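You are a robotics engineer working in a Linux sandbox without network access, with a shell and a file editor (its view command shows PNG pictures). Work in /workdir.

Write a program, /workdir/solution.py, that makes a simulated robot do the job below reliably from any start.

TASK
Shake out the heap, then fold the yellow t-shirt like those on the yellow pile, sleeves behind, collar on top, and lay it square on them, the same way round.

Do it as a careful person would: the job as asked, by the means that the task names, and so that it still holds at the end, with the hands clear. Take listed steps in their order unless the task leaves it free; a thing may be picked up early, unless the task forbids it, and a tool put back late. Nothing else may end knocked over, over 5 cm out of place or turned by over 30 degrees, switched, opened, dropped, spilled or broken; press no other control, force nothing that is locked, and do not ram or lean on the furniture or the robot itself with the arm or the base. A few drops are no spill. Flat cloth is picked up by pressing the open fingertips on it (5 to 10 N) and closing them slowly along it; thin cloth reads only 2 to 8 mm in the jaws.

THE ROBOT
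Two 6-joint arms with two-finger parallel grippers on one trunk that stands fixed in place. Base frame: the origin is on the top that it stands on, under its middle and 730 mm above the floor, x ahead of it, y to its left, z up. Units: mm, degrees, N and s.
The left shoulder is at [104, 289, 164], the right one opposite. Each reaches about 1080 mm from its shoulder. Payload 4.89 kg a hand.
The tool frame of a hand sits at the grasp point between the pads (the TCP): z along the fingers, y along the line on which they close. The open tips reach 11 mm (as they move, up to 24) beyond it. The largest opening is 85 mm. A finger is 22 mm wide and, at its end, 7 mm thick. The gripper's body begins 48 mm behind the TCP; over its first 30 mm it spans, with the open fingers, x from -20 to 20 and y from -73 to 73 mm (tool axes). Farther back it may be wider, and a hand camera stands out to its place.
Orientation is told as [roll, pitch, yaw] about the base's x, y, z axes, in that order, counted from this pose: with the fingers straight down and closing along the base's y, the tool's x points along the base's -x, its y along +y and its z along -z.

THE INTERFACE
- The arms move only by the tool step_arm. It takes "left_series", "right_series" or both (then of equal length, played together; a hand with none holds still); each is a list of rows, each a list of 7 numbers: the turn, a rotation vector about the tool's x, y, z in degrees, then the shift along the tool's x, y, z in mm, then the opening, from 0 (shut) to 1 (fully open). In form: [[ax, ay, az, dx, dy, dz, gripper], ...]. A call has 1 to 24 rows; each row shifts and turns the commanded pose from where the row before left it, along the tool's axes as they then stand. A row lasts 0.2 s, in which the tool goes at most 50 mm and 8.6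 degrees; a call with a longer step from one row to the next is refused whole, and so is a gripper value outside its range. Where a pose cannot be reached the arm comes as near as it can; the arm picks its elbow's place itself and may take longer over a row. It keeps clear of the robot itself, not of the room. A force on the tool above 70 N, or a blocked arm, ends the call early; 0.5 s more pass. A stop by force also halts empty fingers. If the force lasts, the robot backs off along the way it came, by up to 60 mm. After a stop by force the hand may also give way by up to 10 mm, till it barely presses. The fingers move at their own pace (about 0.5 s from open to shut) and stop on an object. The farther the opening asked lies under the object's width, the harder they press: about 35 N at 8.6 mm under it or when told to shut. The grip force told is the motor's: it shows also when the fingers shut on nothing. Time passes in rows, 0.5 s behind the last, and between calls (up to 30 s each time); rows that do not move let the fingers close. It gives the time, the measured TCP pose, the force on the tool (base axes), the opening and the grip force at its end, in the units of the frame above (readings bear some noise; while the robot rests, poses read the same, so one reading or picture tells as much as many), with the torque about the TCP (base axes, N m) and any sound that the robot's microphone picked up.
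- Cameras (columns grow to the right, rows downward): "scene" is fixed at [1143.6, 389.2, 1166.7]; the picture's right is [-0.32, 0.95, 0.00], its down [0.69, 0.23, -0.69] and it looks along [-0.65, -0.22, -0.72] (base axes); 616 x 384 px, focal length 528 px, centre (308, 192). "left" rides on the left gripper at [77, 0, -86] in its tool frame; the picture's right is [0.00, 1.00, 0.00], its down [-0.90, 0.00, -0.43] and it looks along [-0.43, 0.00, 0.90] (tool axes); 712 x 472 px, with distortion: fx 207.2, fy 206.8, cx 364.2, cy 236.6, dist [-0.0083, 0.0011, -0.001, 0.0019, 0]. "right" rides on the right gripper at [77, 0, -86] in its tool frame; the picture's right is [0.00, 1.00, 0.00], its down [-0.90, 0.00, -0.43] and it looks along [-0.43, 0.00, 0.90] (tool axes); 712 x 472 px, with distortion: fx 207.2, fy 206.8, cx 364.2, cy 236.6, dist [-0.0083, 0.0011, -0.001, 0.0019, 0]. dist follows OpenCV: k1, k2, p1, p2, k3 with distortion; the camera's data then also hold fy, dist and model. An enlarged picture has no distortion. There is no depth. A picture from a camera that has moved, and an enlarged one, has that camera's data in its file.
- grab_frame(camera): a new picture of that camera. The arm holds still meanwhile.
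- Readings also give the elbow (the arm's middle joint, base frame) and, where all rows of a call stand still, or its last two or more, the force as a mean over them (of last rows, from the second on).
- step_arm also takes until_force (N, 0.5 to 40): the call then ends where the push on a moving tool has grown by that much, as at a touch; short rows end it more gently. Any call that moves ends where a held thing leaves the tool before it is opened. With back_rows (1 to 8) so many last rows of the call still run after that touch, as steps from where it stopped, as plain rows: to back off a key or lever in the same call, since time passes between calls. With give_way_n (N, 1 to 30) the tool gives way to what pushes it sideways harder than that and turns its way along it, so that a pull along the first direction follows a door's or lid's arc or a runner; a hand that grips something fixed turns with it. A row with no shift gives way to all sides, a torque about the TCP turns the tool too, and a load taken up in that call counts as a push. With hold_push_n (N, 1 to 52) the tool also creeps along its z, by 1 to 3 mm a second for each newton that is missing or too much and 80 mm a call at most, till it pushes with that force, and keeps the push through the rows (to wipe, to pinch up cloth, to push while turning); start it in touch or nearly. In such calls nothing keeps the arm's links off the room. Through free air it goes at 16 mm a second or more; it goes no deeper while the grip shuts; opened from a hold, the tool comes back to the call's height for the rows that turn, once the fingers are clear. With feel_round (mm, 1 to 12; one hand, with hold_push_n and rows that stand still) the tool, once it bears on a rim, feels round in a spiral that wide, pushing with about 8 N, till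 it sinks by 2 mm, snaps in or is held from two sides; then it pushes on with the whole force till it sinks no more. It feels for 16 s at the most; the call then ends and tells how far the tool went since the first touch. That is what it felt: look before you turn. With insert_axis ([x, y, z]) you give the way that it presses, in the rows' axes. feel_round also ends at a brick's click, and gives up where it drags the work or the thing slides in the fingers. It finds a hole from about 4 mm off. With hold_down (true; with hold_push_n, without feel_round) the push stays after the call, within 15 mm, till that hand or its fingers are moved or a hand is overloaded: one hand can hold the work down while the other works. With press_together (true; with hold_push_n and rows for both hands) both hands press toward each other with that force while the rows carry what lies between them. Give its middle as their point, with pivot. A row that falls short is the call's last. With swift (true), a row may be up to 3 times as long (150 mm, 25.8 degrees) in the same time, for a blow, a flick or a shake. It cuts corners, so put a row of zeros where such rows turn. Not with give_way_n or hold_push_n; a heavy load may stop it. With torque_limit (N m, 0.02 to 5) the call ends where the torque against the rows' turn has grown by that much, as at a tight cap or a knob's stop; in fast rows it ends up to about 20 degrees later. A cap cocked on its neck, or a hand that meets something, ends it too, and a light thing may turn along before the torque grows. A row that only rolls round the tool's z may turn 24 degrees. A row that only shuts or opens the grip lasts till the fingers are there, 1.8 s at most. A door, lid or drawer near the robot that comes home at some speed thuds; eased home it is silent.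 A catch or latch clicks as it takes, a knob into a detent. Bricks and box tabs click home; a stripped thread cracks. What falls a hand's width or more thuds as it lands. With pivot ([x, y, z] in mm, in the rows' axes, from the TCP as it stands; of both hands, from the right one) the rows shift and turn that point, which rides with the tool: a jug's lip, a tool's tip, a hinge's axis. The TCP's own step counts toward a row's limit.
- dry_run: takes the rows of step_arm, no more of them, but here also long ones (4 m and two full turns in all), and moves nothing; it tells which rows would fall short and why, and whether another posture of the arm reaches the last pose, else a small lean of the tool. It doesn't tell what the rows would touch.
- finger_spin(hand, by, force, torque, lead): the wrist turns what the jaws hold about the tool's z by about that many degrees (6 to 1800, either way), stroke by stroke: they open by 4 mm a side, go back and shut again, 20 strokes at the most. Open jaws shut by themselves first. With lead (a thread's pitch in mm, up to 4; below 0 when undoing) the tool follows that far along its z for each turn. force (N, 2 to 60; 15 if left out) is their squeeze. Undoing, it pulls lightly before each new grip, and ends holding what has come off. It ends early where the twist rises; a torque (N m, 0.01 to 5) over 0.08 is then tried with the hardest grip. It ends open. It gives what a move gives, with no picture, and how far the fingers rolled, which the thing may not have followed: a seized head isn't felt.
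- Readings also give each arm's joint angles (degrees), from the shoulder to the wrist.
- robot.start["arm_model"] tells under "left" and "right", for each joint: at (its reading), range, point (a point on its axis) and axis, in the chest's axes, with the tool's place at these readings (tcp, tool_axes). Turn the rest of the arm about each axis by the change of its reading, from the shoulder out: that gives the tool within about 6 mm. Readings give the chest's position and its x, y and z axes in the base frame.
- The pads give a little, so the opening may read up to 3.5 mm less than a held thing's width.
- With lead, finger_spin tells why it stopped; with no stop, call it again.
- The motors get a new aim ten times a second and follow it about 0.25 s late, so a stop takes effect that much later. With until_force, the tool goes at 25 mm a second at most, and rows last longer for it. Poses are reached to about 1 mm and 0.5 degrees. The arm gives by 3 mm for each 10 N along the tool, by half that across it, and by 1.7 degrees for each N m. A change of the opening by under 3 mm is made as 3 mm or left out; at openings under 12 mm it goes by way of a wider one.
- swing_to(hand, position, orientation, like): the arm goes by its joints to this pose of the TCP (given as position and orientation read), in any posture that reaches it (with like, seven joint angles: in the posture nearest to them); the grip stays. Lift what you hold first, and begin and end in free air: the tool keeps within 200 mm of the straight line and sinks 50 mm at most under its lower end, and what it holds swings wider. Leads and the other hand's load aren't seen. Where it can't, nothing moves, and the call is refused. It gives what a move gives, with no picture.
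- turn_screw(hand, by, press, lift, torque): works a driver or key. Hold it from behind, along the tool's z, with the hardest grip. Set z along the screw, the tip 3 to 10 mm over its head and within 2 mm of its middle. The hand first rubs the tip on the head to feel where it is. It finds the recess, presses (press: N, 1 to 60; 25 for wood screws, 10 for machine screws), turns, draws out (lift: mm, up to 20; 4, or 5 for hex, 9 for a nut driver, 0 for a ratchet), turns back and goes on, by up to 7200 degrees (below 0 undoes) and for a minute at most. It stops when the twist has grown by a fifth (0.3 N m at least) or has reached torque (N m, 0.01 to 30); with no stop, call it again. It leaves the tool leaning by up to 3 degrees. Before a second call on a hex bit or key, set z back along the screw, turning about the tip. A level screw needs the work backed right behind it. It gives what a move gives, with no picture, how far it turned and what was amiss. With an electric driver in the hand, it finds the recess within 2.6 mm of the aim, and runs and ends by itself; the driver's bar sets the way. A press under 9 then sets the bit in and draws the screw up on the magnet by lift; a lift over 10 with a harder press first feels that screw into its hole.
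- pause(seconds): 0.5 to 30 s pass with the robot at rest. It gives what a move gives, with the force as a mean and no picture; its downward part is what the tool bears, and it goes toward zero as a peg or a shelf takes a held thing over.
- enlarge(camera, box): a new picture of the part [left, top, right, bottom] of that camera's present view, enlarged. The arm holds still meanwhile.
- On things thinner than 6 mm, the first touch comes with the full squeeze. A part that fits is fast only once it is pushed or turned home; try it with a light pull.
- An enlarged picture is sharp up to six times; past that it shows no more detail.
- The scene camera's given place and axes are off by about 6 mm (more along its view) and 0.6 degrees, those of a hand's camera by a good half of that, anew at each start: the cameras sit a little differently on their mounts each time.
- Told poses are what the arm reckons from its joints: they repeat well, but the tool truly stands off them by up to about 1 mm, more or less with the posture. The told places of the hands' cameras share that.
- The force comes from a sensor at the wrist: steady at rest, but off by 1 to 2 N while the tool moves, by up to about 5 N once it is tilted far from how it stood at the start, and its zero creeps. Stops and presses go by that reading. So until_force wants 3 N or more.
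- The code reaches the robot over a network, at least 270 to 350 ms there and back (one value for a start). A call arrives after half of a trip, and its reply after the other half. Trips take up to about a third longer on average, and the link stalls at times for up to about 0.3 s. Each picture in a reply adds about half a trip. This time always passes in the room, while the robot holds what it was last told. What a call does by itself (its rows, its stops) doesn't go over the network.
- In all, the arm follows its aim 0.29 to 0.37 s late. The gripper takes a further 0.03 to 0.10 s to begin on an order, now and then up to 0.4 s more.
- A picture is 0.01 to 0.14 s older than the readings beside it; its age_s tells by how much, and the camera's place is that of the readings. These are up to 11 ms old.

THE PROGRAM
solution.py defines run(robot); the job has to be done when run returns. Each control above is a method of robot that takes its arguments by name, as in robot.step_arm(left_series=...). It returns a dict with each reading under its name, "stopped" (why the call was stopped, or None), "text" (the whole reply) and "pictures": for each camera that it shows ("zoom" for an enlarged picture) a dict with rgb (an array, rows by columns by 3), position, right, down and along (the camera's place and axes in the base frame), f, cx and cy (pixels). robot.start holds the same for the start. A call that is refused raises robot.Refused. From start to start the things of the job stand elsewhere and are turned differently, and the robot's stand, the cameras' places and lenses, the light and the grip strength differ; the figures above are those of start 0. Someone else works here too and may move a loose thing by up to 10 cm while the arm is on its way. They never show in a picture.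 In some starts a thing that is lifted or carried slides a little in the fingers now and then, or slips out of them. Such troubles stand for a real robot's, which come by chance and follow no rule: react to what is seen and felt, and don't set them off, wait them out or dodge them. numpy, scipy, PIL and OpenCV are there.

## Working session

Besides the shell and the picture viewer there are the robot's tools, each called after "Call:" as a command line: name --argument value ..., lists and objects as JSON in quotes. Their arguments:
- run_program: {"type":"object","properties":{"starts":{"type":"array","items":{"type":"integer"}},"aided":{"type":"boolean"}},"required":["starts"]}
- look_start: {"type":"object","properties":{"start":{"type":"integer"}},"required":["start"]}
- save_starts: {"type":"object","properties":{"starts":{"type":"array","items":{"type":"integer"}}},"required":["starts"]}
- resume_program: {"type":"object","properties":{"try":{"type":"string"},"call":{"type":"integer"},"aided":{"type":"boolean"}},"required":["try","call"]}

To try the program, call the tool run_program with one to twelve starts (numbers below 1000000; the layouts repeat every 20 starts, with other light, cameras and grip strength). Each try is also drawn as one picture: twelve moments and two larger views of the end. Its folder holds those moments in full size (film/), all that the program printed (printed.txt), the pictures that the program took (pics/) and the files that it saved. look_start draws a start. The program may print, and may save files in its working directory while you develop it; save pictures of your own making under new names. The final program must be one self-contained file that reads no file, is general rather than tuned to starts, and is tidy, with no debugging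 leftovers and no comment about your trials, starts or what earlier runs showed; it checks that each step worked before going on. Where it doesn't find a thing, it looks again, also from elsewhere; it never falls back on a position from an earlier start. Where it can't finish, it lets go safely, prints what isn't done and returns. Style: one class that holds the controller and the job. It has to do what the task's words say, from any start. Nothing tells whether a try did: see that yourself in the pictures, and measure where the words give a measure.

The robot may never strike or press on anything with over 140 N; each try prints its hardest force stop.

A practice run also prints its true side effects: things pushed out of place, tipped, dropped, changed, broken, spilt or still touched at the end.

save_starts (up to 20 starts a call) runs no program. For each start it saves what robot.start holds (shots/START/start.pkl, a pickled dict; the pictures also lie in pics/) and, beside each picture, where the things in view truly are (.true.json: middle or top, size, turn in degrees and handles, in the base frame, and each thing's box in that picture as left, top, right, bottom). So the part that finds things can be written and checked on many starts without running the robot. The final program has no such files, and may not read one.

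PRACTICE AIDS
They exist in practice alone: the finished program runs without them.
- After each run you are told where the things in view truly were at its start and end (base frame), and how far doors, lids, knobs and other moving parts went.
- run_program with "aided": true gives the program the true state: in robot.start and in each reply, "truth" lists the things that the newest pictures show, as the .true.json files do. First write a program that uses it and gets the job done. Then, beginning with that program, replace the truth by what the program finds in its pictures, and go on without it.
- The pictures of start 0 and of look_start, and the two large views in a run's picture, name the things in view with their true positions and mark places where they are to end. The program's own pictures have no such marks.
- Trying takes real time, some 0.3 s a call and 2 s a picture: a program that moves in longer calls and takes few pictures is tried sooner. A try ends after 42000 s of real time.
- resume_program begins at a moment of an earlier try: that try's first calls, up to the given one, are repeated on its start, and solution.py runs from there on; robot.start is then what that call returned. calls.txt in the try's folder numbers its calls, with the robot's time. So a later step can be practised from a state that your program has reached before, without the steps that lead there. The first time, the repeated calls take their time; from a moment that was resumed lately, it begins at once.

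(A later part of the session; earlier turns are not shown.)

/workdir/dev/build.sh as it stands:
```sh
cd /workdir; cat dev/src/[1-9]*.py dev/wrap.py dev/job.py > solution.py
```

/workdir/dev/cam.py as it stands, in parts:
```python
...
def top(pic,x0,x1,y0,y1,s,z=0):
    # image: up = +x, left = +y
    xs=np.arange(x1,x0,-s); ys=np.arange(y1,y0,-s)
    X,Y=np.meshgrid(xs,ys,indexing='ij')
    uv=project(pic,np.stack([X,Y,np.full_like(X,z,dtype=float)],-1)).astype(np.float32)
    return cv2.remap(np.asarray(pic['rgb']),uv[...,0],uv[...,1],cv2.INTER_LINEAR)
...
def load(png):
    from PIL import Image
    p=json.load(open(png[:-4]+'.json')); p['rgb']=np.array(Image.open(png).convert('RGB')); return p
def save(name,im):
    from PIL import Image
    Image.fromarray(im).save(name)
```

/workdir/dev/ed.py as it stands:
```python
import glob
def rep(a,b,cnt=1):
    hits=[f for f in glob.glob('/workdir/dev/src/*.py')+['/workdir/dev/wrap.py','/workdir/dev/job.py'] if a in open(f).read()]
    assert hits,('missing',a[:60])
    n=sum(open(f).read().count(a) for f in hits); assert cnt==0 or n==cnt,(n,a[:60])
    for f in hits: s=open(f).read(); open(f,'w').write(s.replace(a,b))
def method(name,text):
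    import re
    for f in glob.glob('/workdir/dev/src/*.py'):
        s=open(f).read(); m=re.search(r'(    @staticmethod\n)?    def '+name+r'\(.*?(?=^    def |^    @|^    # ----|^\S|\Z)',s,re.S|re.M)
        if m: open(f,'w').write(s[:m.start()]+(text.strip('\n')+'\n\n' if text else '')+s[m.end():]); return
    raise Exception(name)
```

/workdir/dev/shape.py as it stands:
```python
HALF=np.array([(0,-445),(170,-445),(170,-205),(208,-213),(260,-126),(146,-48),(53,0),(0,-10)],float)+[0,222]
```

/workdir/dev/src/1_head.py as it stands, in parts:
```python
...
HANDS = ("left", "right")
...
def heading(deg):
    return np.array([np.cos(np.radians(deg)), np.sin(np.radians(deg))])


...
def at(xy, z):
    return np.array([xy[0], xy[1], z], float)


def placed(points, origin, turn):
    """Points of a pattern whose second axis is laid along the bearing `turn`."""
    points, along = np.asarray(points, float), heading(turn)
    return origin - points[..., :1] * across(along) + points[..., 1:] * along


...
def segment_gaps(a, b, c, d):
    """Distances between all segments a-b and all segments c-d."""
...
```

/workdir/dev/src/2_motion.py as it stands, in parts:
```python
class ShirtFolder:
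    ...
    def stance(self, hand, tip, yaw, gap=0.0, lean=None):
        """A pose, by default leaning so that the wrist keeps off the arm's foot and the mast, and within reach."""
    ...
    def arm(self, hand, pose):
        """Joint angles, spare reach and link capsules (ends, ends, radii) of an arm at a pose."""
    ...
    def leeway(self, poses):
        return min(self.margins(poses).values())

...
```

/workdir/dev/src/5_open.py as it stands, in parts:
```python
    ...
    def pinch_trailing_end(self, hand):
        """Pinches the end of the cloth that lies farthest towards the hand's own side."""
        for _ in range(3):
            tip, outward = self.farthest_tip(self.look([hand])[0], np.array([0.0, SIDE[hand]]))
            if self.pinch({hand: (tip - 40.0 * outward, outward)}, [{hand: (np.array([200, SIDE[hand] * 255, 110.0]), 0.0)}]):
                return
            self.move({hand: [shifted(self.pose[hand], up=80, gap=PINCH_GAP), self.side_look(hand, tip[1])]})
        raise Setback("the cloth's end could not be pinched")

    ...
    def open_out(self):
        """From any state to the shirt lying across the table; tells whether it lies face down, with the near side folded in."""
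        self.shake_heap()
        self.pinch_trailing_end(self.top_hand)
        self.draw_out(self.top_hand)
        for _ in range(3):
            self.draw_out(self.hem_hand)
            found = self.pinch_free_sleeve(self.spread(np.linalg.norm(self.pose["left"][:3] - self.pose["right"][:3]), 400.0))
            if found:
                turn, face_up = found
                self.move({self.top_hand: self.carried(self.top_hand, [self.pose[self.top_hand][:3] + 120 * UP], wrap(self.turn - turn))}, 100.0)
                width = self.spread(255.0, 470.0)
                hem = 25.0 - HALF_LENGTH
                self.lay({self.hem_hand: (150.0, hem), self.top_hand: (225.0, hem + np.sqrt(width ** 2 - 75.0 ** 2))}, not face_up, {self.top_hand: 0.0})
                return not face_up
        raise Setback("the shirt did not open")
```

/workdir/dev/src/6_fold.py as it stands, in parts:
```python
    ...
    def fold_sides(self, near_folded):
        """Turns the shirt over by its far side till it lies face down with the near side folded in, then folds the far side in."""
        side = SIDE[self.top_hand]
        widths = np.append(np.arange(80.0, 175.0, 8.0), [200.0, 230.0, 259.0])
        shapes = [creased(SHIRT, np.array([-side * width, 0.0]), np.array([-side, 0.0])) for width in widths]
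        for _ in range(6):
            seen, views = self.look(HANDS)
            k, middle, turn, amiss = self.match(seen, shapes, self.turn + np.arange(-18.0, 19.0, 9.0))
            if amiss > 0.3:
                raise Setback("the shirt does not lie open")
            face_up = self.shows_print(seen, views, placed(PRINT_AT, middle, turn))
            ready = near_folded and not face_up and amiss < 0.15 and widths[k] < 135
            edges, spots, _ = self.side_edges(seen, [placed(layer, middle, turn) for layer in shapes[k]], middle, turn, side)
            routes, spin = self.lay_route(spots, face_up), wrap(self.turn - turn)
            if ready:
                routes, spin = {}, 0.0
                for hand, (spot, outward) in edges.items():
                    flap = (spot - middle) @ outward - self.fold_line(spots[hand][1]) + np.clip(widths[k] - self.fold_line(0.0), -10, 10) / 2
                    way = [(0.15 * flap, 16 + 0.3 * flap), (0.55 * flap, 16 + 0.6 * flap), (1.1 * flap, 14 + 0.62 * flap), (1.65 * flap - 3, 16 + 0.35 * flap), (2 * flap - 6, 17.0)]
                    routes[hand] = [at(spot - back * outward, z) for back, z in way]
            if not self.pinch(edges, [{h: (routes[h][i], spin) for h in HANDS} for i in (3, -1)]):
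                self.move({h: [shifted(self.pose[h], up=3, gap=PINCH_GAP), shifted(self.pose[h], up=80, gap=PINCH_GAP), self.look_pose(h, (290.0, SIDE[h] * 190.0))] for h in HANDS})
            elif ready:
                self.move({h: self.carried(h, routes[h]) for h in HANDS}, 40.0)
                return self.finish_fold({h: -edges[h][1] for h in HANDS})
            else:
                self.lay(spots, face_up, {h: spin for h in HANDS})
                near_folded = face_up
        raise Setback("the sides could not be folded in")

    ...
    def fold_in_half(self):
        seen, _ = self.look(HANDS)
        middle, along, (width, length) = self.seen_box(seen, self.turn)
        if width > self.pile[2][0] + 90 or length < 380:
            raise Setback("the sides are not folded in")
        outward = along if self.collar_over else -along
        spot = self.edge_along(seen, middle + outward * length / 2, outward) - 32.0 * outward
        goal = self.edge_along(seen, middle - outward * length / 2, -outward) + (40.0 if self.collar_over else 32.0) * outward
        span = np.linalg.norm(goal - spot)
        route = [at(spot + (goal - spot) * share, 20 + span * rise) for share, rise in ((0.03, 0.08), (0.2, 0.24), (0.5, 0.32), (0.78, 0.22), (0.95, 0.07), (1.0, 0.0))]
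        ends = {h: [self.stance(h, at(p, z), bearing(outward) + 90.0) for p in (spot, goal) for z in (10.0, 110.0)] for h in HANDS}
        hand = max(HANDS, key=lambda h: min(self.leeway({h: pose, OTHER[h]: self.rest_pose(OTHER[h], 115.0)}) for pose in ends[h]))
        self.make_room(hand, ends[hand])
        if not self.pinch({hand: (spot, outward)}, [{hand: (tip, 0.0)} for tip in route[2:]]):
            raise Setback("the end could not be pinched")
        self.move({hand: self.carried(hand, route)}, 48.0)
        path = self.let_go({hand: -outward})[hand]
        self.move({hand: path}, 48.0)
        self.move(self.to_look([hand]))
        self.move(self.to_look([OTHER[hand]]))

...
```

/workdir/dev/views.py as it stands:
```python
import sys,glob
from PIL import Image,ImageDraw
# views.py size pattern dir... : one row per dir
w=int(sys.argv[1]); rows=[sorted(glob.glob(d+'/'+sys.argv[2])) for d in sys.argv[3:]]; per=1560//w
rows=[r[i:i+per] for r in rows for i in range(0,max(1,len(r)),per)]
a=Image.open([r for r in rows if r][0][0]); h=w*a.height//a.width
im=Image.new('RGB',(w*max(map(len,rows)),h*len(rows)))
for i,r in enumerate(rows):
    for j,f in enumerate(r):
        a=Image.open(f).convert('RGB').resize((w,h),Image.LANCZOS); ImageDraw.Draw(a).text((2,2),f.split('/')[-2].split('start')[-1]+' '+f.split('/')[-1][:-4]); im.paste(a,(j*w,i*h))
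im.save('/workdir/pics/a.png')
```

View /workdir/pics/a.png

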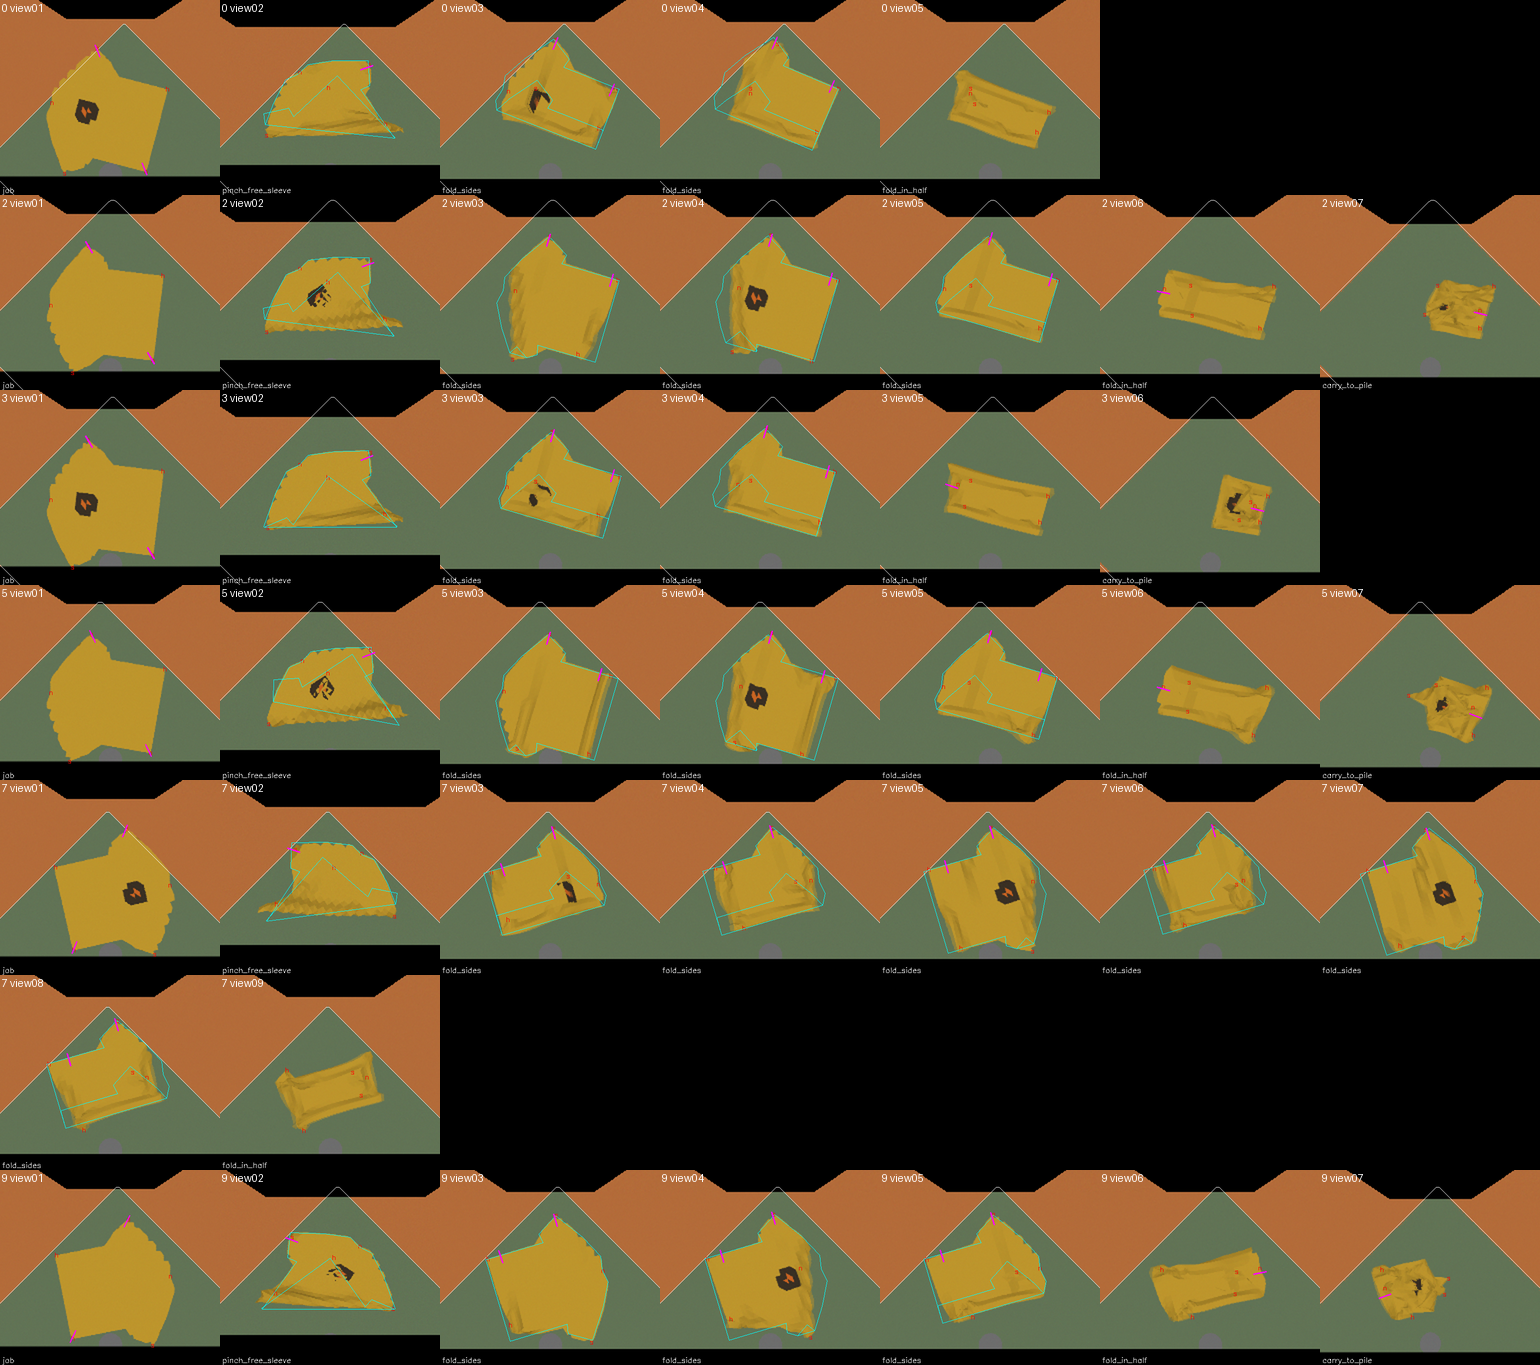

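```bash
cd /workdir/dev; python3 - <<'E'
from ed import *
rep("not face_up, {self.top_hand: 0.0})\n                return not face_up","face_up, {self.top_hand: 0.0})\n                return face_up")
rep("for _ in range(6):\n            seen, views","for _ in range(4):\n            seen, views")
rep("for _ in range(3):\n            self.draw_out","for _ in range(2):\n            self.draw_out")
rep("if width > self.pile[2][0] + 90 or length < 380:","if width > self.pile[2][0] + 90 or length < 330:")
E
sh build.sh; FLAT=up python3 fake.py 3
```

```text
3 sim 83s real 8s box [ -76. -100.] [126.  86.] []
```

Call:
run_program --starts '[0,1,2,3,4,5]' --aided true

```text
start 0: the program ran to its end; ended at 142 s after 68 calls; force stops 0; side effects: none; picture: runs/012_start0/film.png
truly, at the start (base frame, mm): yellow band t-shirt middle [338.0, 51.0, 35.0], its own corners (two of the hem, then the upper outer ends) [[266.0, 15.0, 2.0], [323.0, 68.0, 1.0], [402.0, -27.0, 1.0], [250.0, 84.0, 3.0]], the middle of its top edge [445.0, 51.0, 2.0], 17% lying open
truly, at the end (base frame, mm): yellow band t-shirt middle [293.0, 8.0, 8.0], its own corners (two of the hem, then the upper outer ends) [[373.0, -248.0, 2.0], [158.0, -197.0, 6.0], [229.0, 140.0, 21.0], [522.0, 72.0, -32.0]], the middle of its top edge [300.0, 109.0, 2.0], 65% lying open
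STOPPED the cloth lies too near the table's edge

start 1: the program ran to its end; ended at 144 s after 68 calls; force stops 0; side effects: none; picture: runs/012_start1/film.png
truly, at the start (base frame, mm): yellow band t-shirt middle [352.0, 51.0, 35.0], its own corners (two of the hem, then the upper outer ends) [[293.0, -4.0, 2.0], [332.0, 63.0, 1.0], [434.0, -5.0, 1.0], [257.0, 57.0, 3.0]], the middle of its top edge [453.0, 82.0, 2.0], 17% lying open
truly, at the end (base frame, mm): yellow band t-shirt middle [291.0, 4.0, 8.0], its own corners (two of the hem, then the upper outer ends) [[358.0, -259.0, 2.0], [185.0, -191.0, 6.0], [229.0, 132.0, 9.0], [518.0, 64.0, -23.0]], the middle of its top edge [294.0, 142.0, 2.0], 66% lying open
STOPPED the cloth lies too near the table's edge

start 2: the program ran to its end; ended at 200 s after 93 calls; force stops 0; side effects: none; picture: runs/012_start2/film.png
truly, at the start (base frame, mm): yellow band t-shirt middle [348.0, 211.0, 35.0], its own corners (two of the hem, then the upper outer ends) [[291.0, 154.0, 2.0], [329.0, 223.0, 1.0], [432.0, 156.0, 1.0], [254.0, 215.0, 3.0]], the middle of its top edge [449.0, 244.0, 2.0], 17% lying open
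truly, at the end (base frame, mm): yellow band t-shirt middle [-320.0, -124.0, 64.0], its own corners (two of the hem, then the upper outer ends) [[-183.0, -84.0, 10.0], [-185.0, -121.0, 35.0], [-373.0, -150.0, 68.0], [-292.0, -146.0, 76.0]], the middle of its top edge [-261.0, -199.0, 57.0], 27% lying open; folded yellow band t-shirt middle [-334.0, -173.0, 40.0], turned -130.0 degrees; folded yellow band t-shirt middle [-342.0, -174.0, 19.0], turned -132.0 degrees; shirt board middle [-339.0, -177.0, 5.0], turned -131.0 degrees

start 3: the program ran to its end; ended at 100 s after 45 calls; force stops 0; side effects: wj tee is still touched; picture: runs/012_start3/film.png
truly, at the start (base frame, mm): yellow band t-shirt middle [386.0, 165.0, 35.0], its own corners (two of the hem, then the upper outer ends) [[318.0, 121.0, 2.0], [369.0, 181.0, 1.0], [457.0, 94.0, 1.0], [294.0, 189.0, 3.0]], the middle of its top edge [492.0, 176.0, 2.0], 17% lying open
truly, at the end (base frame, mm): yellow band t-shirt middle [187.0, 70.0, 18.0], its own corners (two of the hem, then the upper outer ends) [[61.0, -126.0, 47.0], [66.0, 153.0, 89.0], [327.0, 81.0, 1.0], [73.0, 181.0, 80.0]], the middle of its top edge [319.0, 165.0, 2.0], 41% lying open; orange cloth middle [-209.0, -448.0, 19.0], its own corners [[-299.0, -405.0, 1.0], [-280.0, -487.0, 1.0], [-165.0, -442.0, 23.0], [-225.0, -394.0, 1.0]], 22% lying open; folded yellow band t-shirt middle [-380.0, -148.0, 40.0], turned -141.0 degrees
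STOPPED a way is not clear

start 4: the program ran to its end; ended at 150 s after 68 calls; force stops 0; side effects: none; picture: runs/012_start4/film.png
truly, at the start (base frame, mm): yellow band t-shirt middle [248.0, 34.0, 35.0], its own corners (two of the hem, then the upper outer ends) [[197.0, -28.0, 2.0], [227.0, 44.0, 1.0], [337.0, -12.0, 1.0], [153.0, 28.0, 3.0]], the middle of its top edge [345.0, 77.0, 2.0], 17% lying open
truly, at the end (base frame, mm): yellow band t-shirt middle [293.0, -1.0, 6.0], its own corners (two of the hem, then the upper outer ends) [[353.0, -268.0, 2.0], [185.0, -197.0, 6.0], [323.0, 83.0, 14.0], [531.0, 51.0, -26.0]], the middle of its top edge [319.0, 205.0, 2.0], 72% lying open
STOPPED the cloth lies too near the table's edge

start 5: the program ran to its end; ended at 81 s after 38 calls; force stops 0; side effects: wj tee is still touched; picture: runs/012_start5/film.png
truly, at the start (base frame, mm): yellow band t-shirt middle [279.0, 225.0, 35.0], its own corners (two of the hem, then the upper outer ends) [[232.0, 159.0, 2.0], [257.0, 233.0, 1.0], [371.0, 186.0, 1.0], [185.0, 213.0, 3.0]], the middle of its top edge [373.0, 275.0, 2.0], 17% lying open
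truly, at the end (base frame, mm): yellow band t-shirt middle [229.0, 2.0, 18.0], its own corners (two of the hem, then the upper outer ends) [[263.0, -241.0, 2.0], [240.0, -241.0, 17.0], [363.0, 121.0, 1.0], [331.0, 110.0, 1.0]], the middle of its top edge [214.0, 216.0, 28.0], 37% lying open
Traceback (most recent call last):
  File "solution.py", line 873, in run
    try: job(s)
         ~~~^^^
  File "solution.py", line 883, in job
    else: folded=s.open_out()
                 ~~~~~~~~~~^^
  File "solution.py", line 674, in open_out
    self.draw_out(self.hem_hand)
    ~~~~~~~~~~~~~^^^^^^^^^^^^^^^
  File "solution.py", line 614, in draw_out
    self.move({hand: lift, other: [self.pose[other], shifted(self.pose[other], gap=PINCH_GAP), self.rest_pose(other)]}, 100.0)
    ~~~~~~~~~^^^^^^^^^^^^^^^^^^^^^^^^^^^^^^^^^^^^^^^^^^^^^^^^^^^^^^^^^^^^^^^^^^^^^^^^^^^^^^^^^^^^^^^^^^^^^^^^^^^^^^^^^^^^^^^^^
  File "solution.py", line 843, in move
    return super().move(paths,pace)
           ~~~~~~~~~~~~^^^^^^^^^^^^
  File "solution.py", line 282, in move
    holding = [h for h in paths if self.holds(h) and all(pose[6] == 0 for pose in paths[h])]
                                   ~~~~~~~~~~^^^
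  File "solution.py", line 253, in holds
    return self.pose[hand][6] == 0 and self.now[hand + "_finger_gap"] > 0.8
                                       ~~~~~~~~^^^^^^^^^^^^^^^^^^^^^^
KeyError: 'right_finger_gap'
```

```bash
cd /workdir; python3 dev/views.py 260 'view0[3-9].png' runs/012_start{0,1,2,3,4,5} ; python3 - <<'E'
import glob,subprocess
from PIL import Image,ImageDraw
fs=[f for s in range(6) for f in sorted(glob.glob(f'/workdir/runs/012_start{s}/view*.png'))[3:]]
w=260;h=230; im=Image.new('RGB',(w*6,h*((len(fs)+5)//6)))
for i,f in enumerate(fs):
    a=Image.open(f).resize((w,h),Image.LANCZOS); ImageDraw.Draw(a).text((2,2),f[-12:-4]); im.paste(a,(i%6*w,i//6*h))
im.save('/workdir/pics/a.png')
E
cut -c1-170 runs/012_start2/log.txt | tail -n +30
```

```text
[874|65.3] draw_out   r[300,-269,233,50] F0 g5.3/31 l[358,158,311,-10] F1 g85.2/0
    truth [[257,-222,3],[293,-279,231],[331,-132,1],[236,31,1],[320,-44,2]] open 0.26 top 256
    view 4 pinch_trailing_end
[942|68.2] pinch_trailing_end   l[251,77,3,2] F4 g50.0/0
[1014|71.0] pinch_trailing_end PINCH  l[251,53,6,2] F9 g5.3/23
[1085|74.2] spread   l[438,199,398,1] F1 g5.3/23 r[441,-197,397,50] F1 g5.3/30
[1141|76.5] spread  SHORT stopped in row 1 (right hand): the force on the tool changed by as much as was asked; the  l[439,224,398,2] F1 g5.3/23 r[440,-223,397,50] F2 g5.
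[1238|80.2] pinch_free_sleeve   l[206,205,89,1] F1 g4.8/22 r[208,-204,89,50] F1 g5.3/30
[1302|82.5] pinch_free_sleeve   l[379,61,404,0] F1 g85.2/0
    truth [[383,-80,2],[200,-215,88],[417,-88,1],[160,216,5],[293,164,2]] open 0.47 top 112
    view 5 pinch_free_sleeve
    match (5,[169,-267],93,0.05)
[1382|85.7] pinch_free_sleeve   l[413,-96,4,39] F0 g50.0/0
[1450|88.5] pinch_free_sleeve PINCH  l[399,-78,4,39] F8 g2.7/10
    print False
[1485|89.9] open_out   l[398,-77,121,75] F1 g2.7/10
[1533|92.1] spread   l[438,126,467,75] F1 g2.7/10 r[441,-128,469,50] F1 g5.3/31
[1598|95.0] spread  SHORT stopped in row 2 (right hand): the force on the tool changed by as much as was asked; the  l[438,166,468,75] F2 g2.7/10 r[441,-167,471,50] F2 g5
[1646|97.0] lay   l[615,18,544,75] F2 g2.7/10 r[537,-276,470,75] F1 g5.3/31
[1730|100.6] lay   l[83,162,81,75] F1 g2.7/10 r[73,-152,48,75] F1 g5.3/31
   path lay 0.68 left mast {l:[95,157,20,75,-3,14,0] r:[81,-153,20,75,-4,-11,0]}
[1767|102.0] lay   l[93,159,22,75] F0 g2.7/10 r[82,-154,20,75] F1 g4.8/31
   path lay 1.39 left mast {l:[95,157,22,75,-3,14,20] r:[81,-153,22,75,-4,-11,20]}
[1801|104.0] lay   l[94,159,74,75] F0 g50.0/0 r[82,-154,71,75] F0 g50.0/0
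[1807|106.1] lay   l[360,191,475,0] F1 g84.8/0 r[358,-191,474,0] F1 g84.8/0
    truth [[296,-317,3],[78,-173,21],[96,155,34],[472,-58,1],[314,142,2]] open 0.82 top 51
    view 6 fold_sides
    match (13,[234,-44],66,0.06)
    print False
    edges {r:[282,-288] l:[465,-50]} {r:[140,-196] l:[218,90]} 0.04
[1827|110.3] fold_sides   r[305,-299,5,66] F0 g50.0/0 l[486,-60,5,-114] F1 g50.0/0
[1885|113.1] fold_sides PINCH  r[284,-289,2,66] F9 g2.4/20 l[465,-50,4,-114] F9 g4.8/22
[1936|115.6] lay   l[610,3,535,-105] F2 g4.8/20 r[535,-273,458,75] F1 g2.4/20
[2021|119.2] lay   l[85,143,73,-105] F1 g4.8/20 r[80,-154,42,75] F1 g2.4/20
[2060|120.6] lay   l[95,140,17,-105] F1 g4.8/20 r[88,-155,17,75] F1 g2.4/20
[2092|122.6] lay   l[95,141,69,-105] F1 g50.0/0 r[88,-155,70,75] F1 g50.0/0
[2099|125.0] lay   l[359,191,471,0] F1 g85.2/0 r[357,-189,472,0] F1 g85.2/0
    truth [[56,-175,10],[364,-261,2],[514,68,1],[79,135,16],[310,96,25]] open 0.78 top 31
    view 7 fold_sides
    match (14,[258,-12],76,0.15)
    print True
    edges {r:[352,-236] l:[495,64]} {r:[140,-196] l:[218,90]} 0.15
[2119|129.1] fold_sides   r[375,-241,2,77] F1 g50.3/0 l[517,58,1,76] F1 g50.0/0
[2180|131.9] fold_sides PINCH  r[352,-236,3,77] F7 g3.2/31 l[494,64,3,76] F7 g4.1/18
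[2237|134.4] lay   l[612,0,535,75] F1 g3.6/30 r[537,-274,456,75] F1 g3.2/31
[2304|138.0] lay   l[87,141,75,75] F1 g3.2/31 r[81,-152,43,75] F1 g3.2/31
[2357|140.7] lay   l[299,85,12,75] F1 g3.2/32 r[169,-176,12,75] F1 g3.2/31
[2391|142.7] lay   l[352,71,64,75] F0 g50.3/0 r[222,-190,64,75] F1 g50.0/0
[2398|144.8] lay   l[359,188,472,0] F1 g85.2/0 r[359,-190,472,0] F1 g85.2/0
    truth [[353,-271,2],[179,-187,7],[308,92,5],[517,10,9],[322,178,2]] open 0.68 top 36
    view 8 fold_sides
    match (5,[261,-20],76,0.04)
    print False
    edges {r:[345,-238] l:[497,24]} {r:[140,-186] l:[218,90]} 0.04
[2420|148.8] fold_sides   r[368,-244,2,76] F1 g50.3/0 l[522,19,2,77] F1 g50.3/0
[2470|151.6] fold_sides PINCH  r[345,-238,3,76] F7 g3.6/10 l[498,24,4,76] F8 g4.4/32
[2547|154.6] fold_sides   l[254,82,15,76] F1 g4.4/31 r[252,-217,15,76] F1 g3.6/10
[2588|156.7] fold_sides   l[201,95,66,77] F0 g50.0/0 r[198,-203,67,76] F1 g50.3/0
[2594|158.7] fold_sides   l[359,191,471,0] F1 g84.8/0 r[358,-190,472,0] F1 g85.2/0
    truth [[228,-233,11],[180,-191,7],[294,105,11],[239,68,21],[323,181,2]] open 0.49 top 42
    view 9 fold_in_half
    box [240,-22] 77 [207,437]
[2601|161.4] make_room   l[428,421,326,-10] F1 g84.8/0
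[2612|164.1] fold_in_half   r[287,191,1,-13] F1 g50.3/0
[2656|166.9] fold_in_half PINCH  r[283,167,2,-13] F7 g2.0/10
[2713|170.5] fold_in_half   r[198,-199,18,-13] F1 g2.0/10
[2747|172.9] fold_in_half   r[185,-252,136,-13] F1 g50.3/0
[2767|174.5] fold_in_half   r[337,-191,472,0] F1 g85.2/0
[2772|176.2] fold_in_half   l[338,192,471,0] F1 g84.8/0
    truth [[216,-264,10],[168,-221,5],[243,-115,10],[199,-101,20],[212,-262,13]] open 0.26 top 56
    view 10 carry_to_pile
    box [209,-152] 79 [206,228]
[2779|178.9] make_room   l[427,421,326,-10] F0 g84.8/0
[2791|181.3] carry_to_pile   r[189,-249,17,-11] F1 g50.3/0
[2842|184.2] carry_to_pile PINCH  r[188,-223,9,-11] F8 g3.2/19
[2901|187.8] carry_to_pile   r[227,-58,297,-11] F1 g3.2/18
[2952|191.8] carry_to_pile   r[-435,-86,327,49] F1 g2.7/31
[3020|195.2] carry_to_pile   r[-282,-221,64,49] F1 g2.7/30
[3053|197.6] carry_to_pile   r[-240,-257,183,49] F1 g50.0/0
[3056|199.4] carry_to_pile   r[-370,-113,382,120] F1 g85.2/0
    truth [[-183,-84,10],[-185,-121,35],[-373,-150,68],[-292,-146,76],[-261,-199,57]] open 0.27 top 133
result None
```

View /workdir/pics/a.png

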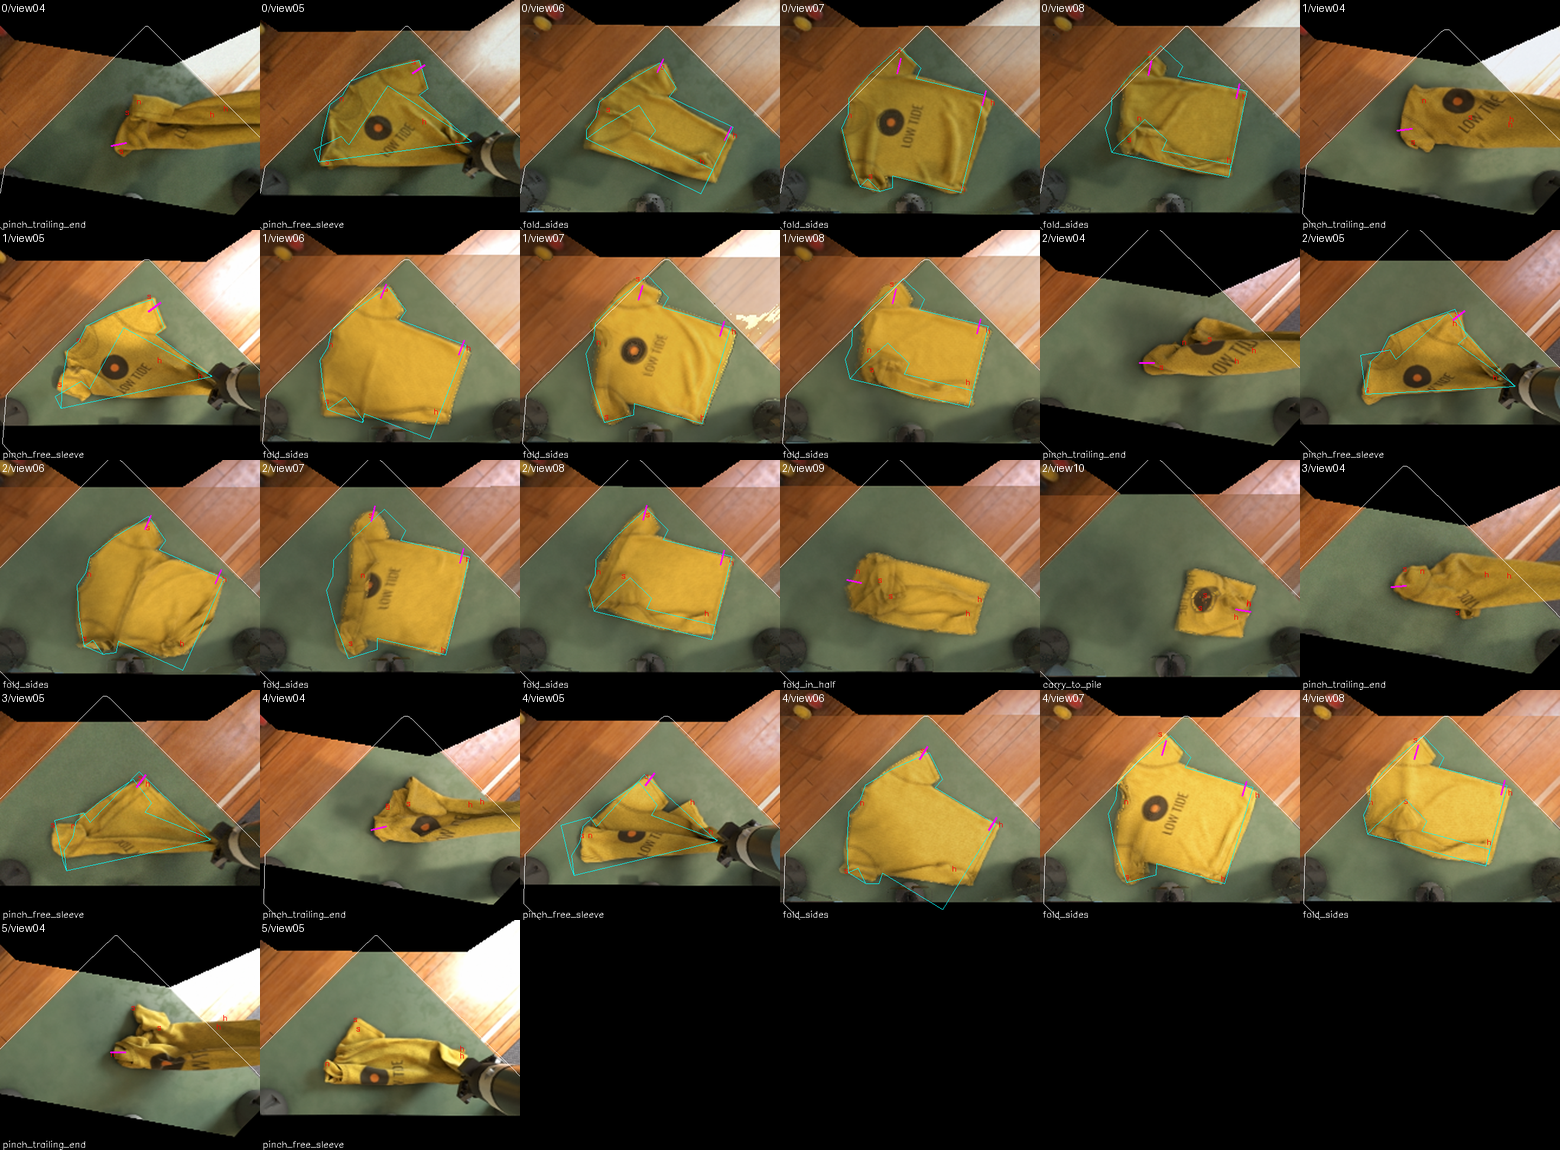

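```bash
cd /workdir; ls runs/012_start2/film runs/012_start2/pics | grep png | tr '\n' ' '; python3 - <<'E'
import sys,glob; sys.path.insert(0,'/workdir/dev')
from cam import *
from PIL import Image
d='/workdir/runs/012_start2'
fs=sorted(glob.glob(d+'/pics/*right.png'))
ims=[top(load(f),60,460,-320,240,1.08,z) for f,z in zip(fs[-4:-1],(3,8,15))]
p=load(fs[-1]); ims2=[top(p,-540,-140,-460,100,1.08,60)]
fl=sorted(glob.glob(d+'/film/*.png'))
a=np.hstack(ims); h,w=ims[0].shape[:2]
b=np.hstack(ims2+[cv2.resize(np.array(Image.open(f).convert('RGB')),(w,h)) for f in fl[-2:]])
save('/workdir/pics/a.png',np.vstack([a,b]))
E
```

```text
00_0s.png 01_18s.png 02_33s.png 03_51s.png 04_65s.png 05_83s.png 06_95s.png 07_113s.png 08_126s.png 09_152s.png 10_171s.png 11_200s.png 000_left.png 000_right.png 000_scene.png 002_left.png 003_right.png 006_left.png 007_right.png 009_right.png 015_left.png 016_right.png 024_left.png 033_right.png 041_left.png 051_left.png 066_left.png 067_right.png 077_left.png 078_right.png 089_left.png 090_right.png 097_left.png 098_right.png 108_left.png 109_right.png 120_right.png 
```

View /workdir/pics/a.png

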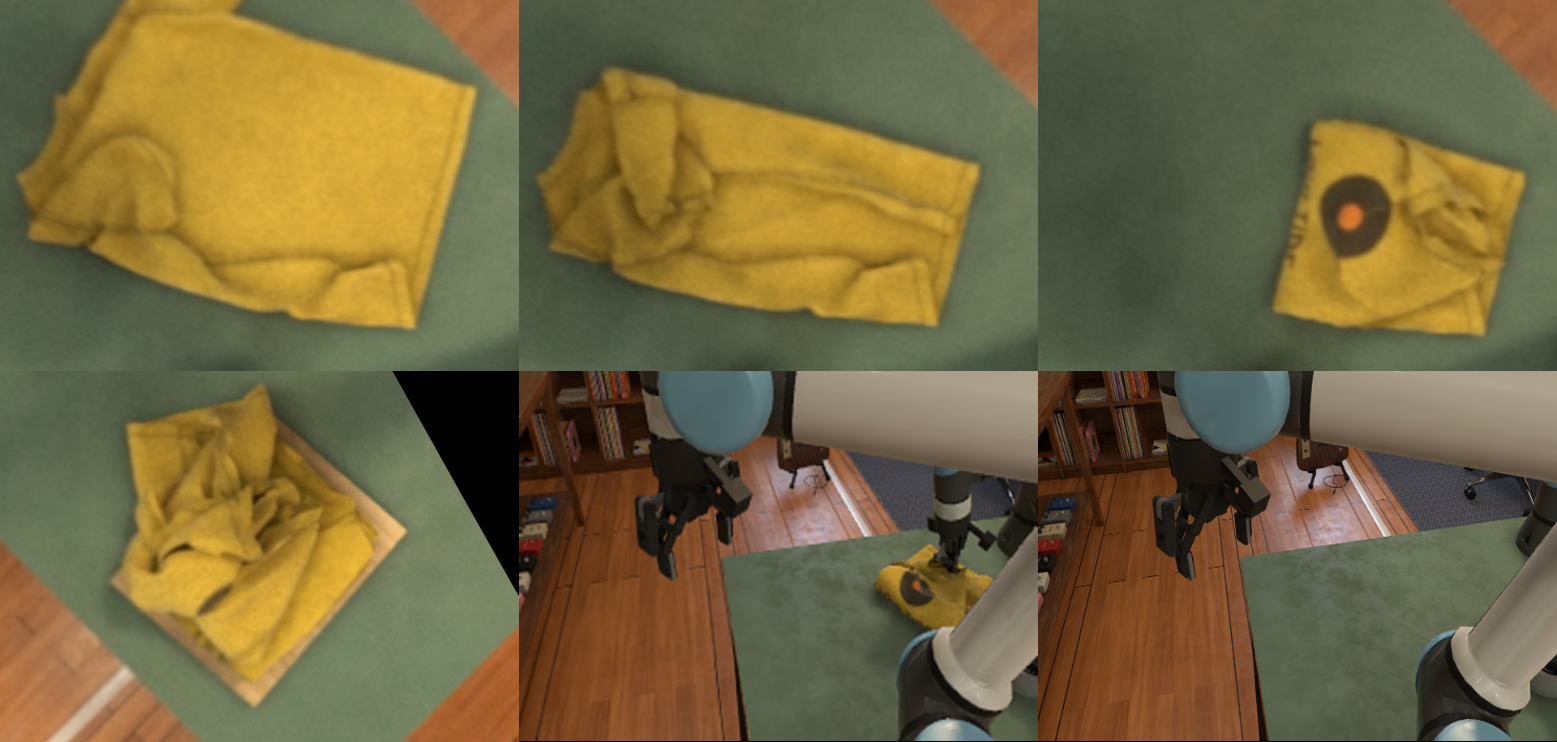

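View /workdir/runs/012_start2/film.png

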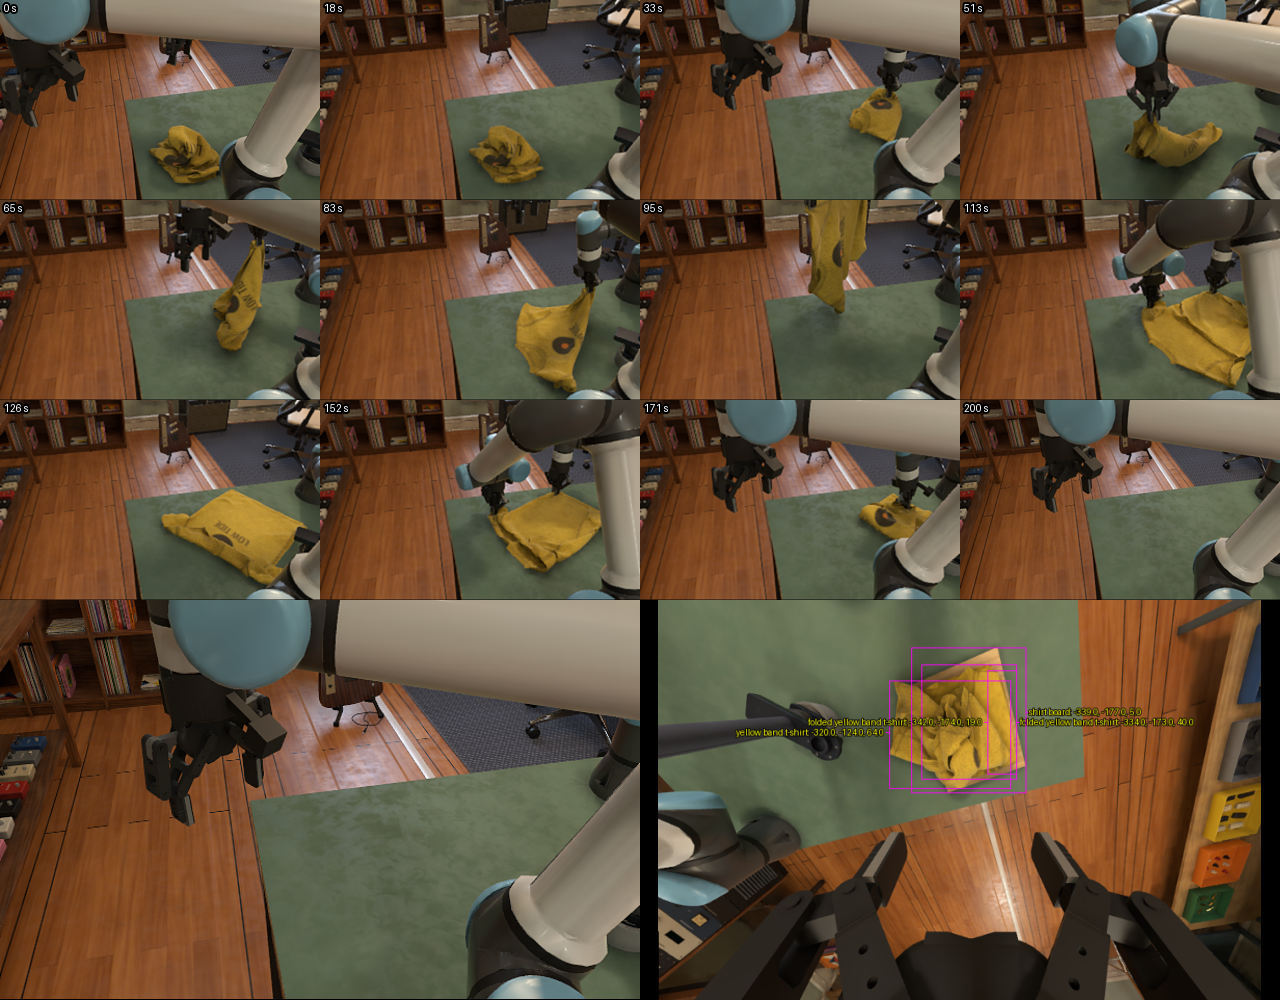

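```bash
cd /workdir; for i in 0 1 4; do grep -E "layout|match|edges|print|spread  SHORT" runs/012_start$i/log.txt | cut -c1-60,105-200 | tr '\n' ';'; echo; done; cat > /tmp/half.py <<'E'
import pickle,sys,time
exec(open('/workdir/dev/src/1_head.py').read()+open('/workdir/dev/src/2_motion.py').read())
class R: start=pickle.load(open('/workdir/shots/0/start.pkl','rb'))
s=ShirtFolder(R)
def best(tips,yaws,free):
    top=(-999,)
    opts={}
    for h in HANDS:
        o=[]
        for a in (0,-15,15,-30,30):
            for b in ((0,-20,20,-35,35) if free else (0,)):
                p=s.stance(h,tips[h],yaws[h],0 if free else 50,a*heading(yaws[h])+b*heading(yaws[h]+90)); m=s.leeway({h:p})
                o.append((m,p,s.arm(h,p)[2],a,b))
        opts[h]=[x for x in o if x[0]>-10]
    for l in opts['left']:
        for r in opts['right']:
            m=min(l[0],r[0],25)
            if m<=top[0]: continue
            m=min(m,(segment_gaps(l[2][0],l[2][1],r[2][0],r[2][1])-l[2][2][:,None]-r[2][2][None]).min())
            if m>top[0]: top=(m,l[3:],r[3:])
    return top
for xc,yc,turn in((190,0,90),(200,10,80),(220,10,80),(220,10,70),(220,0,100)):
  for near in HANDS:
    res=[]
    for yl in(0,90,180,270):
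      for yr in (0,90,180,270):
        yaws={'left':turn-90+yl,'right':turn-90+yr}; out=[]
        for v,z in((175,5),(90,130),(0,140),(-90,120),(-175,25)):
            tips={h:at(placed((-78 if h==near else 78,v),np.array([xc,yc]),turn),z) for h in HANDS}
            out.append(best(tips,yaws,z>5))
            if out[-1][0]<0: break
        res.append((min(o[0] for o in out),yl,yr,[(round(o[0]),*o[1:]) for o in out]))
    res.sort(key=lambda r:-r[0]); print(xc,yc,turn,'near',near)
    for r in res[:2]: print('    ',round(r[0]),*r[1:])
E
time python3 /tmp/half.py
```

```text
pile ([-456,-298],-45,[202,226]) right edges 560 676;layout [260,3] 75;[1079|72.4] spread  SHORT stopped in row 2 (right hand): the asked; the  l[438,237,397,12] F3 g3.6/35 r[441,-238,394,50] F2 g5.2/34;    match (7,[217,-255],98,0.04);    print True;[1468|91.1] spread  SHORT stopped in row 2 (right hand): the asked; the  l[439,175,467,75] F1 g2.8/32 r[441,-174,471,50] F2 g5.2/35;    match (0,[212,-6],64,0.15);    print False;    edges {r:[226,-252] l:[455,-23]} {r:[140,-196] l:[218,90;    match (13,[265,4],76,0.06);    print True;    edges {r:[344,-244] l:[453,44]} {r:[140,-196] l:[170,78];    match (6,[271,-8],78,0.12);    print False;    edges {r:[368,-224] l:[446,73]} {r:[140,-196] l:[170,78];
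pile ([-456,-296],-45,[199,223]) right edges 564 664;layout [260,3] 75;[1085|73.9] spread  SHORT stopped in row 2 (right hand): the asked; the  l[439,250,397,8] F3 g3.9/8 r[438,-250,398,50] F3 g4.5/16;    match (7,[200,-256],102,0.03);    print False;[1463|92.8] spread  SHORT stopped in row 2 (right hand): the asked; the  l[439,177,468,75] F3 g3.3/11 r[439,-179,470,50] F2 g4.5/16;    match (12,[230,12],69,0.11);    print False;    edges {r:[279,-233] l:[470,32]} {r:[140,-196] l:[202,86];    match (14,[270,-11],74,0.08);    print True;    edges {r:[342,-235] l:[463,40]} {r:[140,-176] l:[170,78];    match (4,[261,-8],76,0.10);    print False;    edges {r:[349,-226] l:[452,60]} {r:[140,-186] l:[170,78];
pile ([-456,-294],-45,[202,226]) right edges 568 676;layout [260,3] 75;[1158|74.5] spread  SHORT stopped in row 1 (right hand): the asked; the  l[440,223,398,13] F1 g3.1/34 r[439,-226,397,50] F2 g5.1/35;    match (4,[184,-209],104,0.20);    print False;[1583|94.2] spread  SHORT stopped in row 3 (right hand): the asked; the  l[441,190,467,75] F2 g3.1/14 r[440,-190,471,50] F2 g5.1/35;    match (13,[217,-10],58,0.13);    print False;    edges {r:[226,-266] l:[466,-31]} {r:[140,-196] l:[218,90;    match (14,[270,-19],74,0.09);    print True;    edges {r:[342,-243] l:[479,27]} {r:[140,-176] l:[178,80];    match (4,[270,-2],75,0.09);    print False;    edges {r:[346,-239] l:[466,54]} {r:[140,-196] l:[170,78];
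190 0 90 near left
     25 0 0 [(25, (-15, 0), (-30, 0)), (25, (0, 0), (0, 35)), (25, (0, -35), (0, 0)), (25, (0, 20), (-15, 20)), (25, (0, 0), (-30, -20))]
     25 0 90 [(25, (-15, 0), (30, 0)), (25, (0, 0), (0, 0)), (25, (0, -35), (0, 0)), (25, (0, 20), (0, 35)), (25, (0, 0), (-15, 20))]
190 0 90 near right
     25 0 0 [(25, (-30, 0), (-15, 0)), (25, (0, -35), (-15, 20)), (25, (0, 0), (0, 35)), (25, (0, 0), (15, 0)), (25, (-15, 0), (0, -20))]
     25 0 90 [(25, (-15, 0), (0, 0)), (25, (0, -20), (15, 0)), (25, (0, -20), (30, 0)), (25, (0, 0), (15, -35)), (25, (0, 0), (-15, -35))]
200 10 80 near left
     25 0 0 [(25, (-15, 0), (-30, 0)), (25, (0, 0), (0, -35)), (25, (0, -20), (0, 20)), (25, (0, 35), (-15, 20)), (25, (-15, 0), (-30, 0))]
     25 0 90 [(25, (-15, 0), (30, 0)), (25, (0, 0), (0, 0)), (25, (0, -20), (0, 0)), (25, (0, 35), (15, 20)), (25, (-15, 0), (0, 35))]
200 10 80 near right
     25 0 0 [(25, (-30, 0), (-15, 0)), (25, (0, -20), (0, 20)), (25, (0, -20), (-15, 35)), (25, (0, 0), (15, 20)), (25, (0, 0), (15, 0))]
     25 0 90 [(25, (-15, 0), (0, 0)), (25, (0, -20), (15, 0)), (25, (0, -20), (30, 20)), (25, (0, 0), (30, -35)), (25, (0, 0), (0, -35))]
220 10 80 near left
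     25 0 0 [(25, (-15, 0), (-30, 0)), (25, (0, 0), (0, -35)), (25, (0, -20), (0, 20)), (25, (0, 20), (-15, 0)), (25, (0, -20), (-15, 0))]
     25 0 90 [(25, (-15, 0), (30, 0)), (25, (0, 0), (0, 0)), (25, (0, -20), (0, 0)), (25, (0, 20), (0, 20)), (25, (0, -20), (0, 0))]
220 10 80 near right
     25 0 0 [(25, (-30, 0), (-15, 0)), (25, (0, -20), (0, 20)), (25, (0, -20), (-15, 35)), (25, (0, 0), (15, 20)), (25, (0, 0), (15, 0))]
     25 0 90 [(25, (-15, 0), (0, 0)), (25, (0, -20), (15, 0)), (25, (0, -20), (15, 0)), (25, (0, 0), (15, -35)), (25, (0, 0), (0, -35))]
220 10 70 near left
     25 0 0 [(25, (-15, 0), (-30, 0)), (25, (0, 0), (0, -35)), (25, (0, 0), (0, -35)), (25, (0, -35), (0, 0)), (25, (-15, 0), (-30, 0))]
     25 0 90 [(25, (-15, 0), (30, 0)), (25, (0, 0), (0, 0)), (25, (0, 0), (0, 0)), (25, (0, -35), (0, 0)), (25, (-15, 0), (0, 35))]
220 10 70 near right
     25 0 0 [(25, (-30, 0), (0, 0)), (25, (0, 0), (0, 35)), (25, (0, -20), (-15, 35)), (25, (0, -35), (-15, 20)), (25, (0, 0), (15, 0))]
     25 0 90 [(25, (-15, 0), (15, 0)), (25, (0, -20), (15, 0)), (25, (0, -20), (15, 0)), (25, (0, -20), (15, 0)), (25, (0, 0), (15, -35))]
220 0 100 near left
     25 0 0 [(25, (-15, 0), (-30, 0)), (25, (0, 0), (0, 35)), (25, (0, 20), (-15, 20)), (25, (0, 0), (0, 35)), (25, (0, 0), (-15, 0))]
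     25 0 90 [(25, (-15, 0), (30, 0)), (25, (0, 0), (0, 20)), (25, (0, 20), (0, 35)), (25, (0, 0), (0, 20)), (25, (0, 0), (0, 20))]
220 0 100 near right
     25 0 0 [(25, (-30, 0), (-15, 0)), (25, (0, -20), (-15, 35)), (25, (0, 0), (0, 35)), (25, (0, 0), (15, 0)), (25, (0, 0), (15, -20))]
     25 0 270 [(25, (-15, 0), (-30, 0)), (25, (0, -20), (-30, 0)), (25, (0, 0), (-30, 20)), (25, (0, -20), (0, 20)), (25, (0, 20), (15, 0))]
real	0m15.767s
user	0m15.761s
sys	0m0.084s
```

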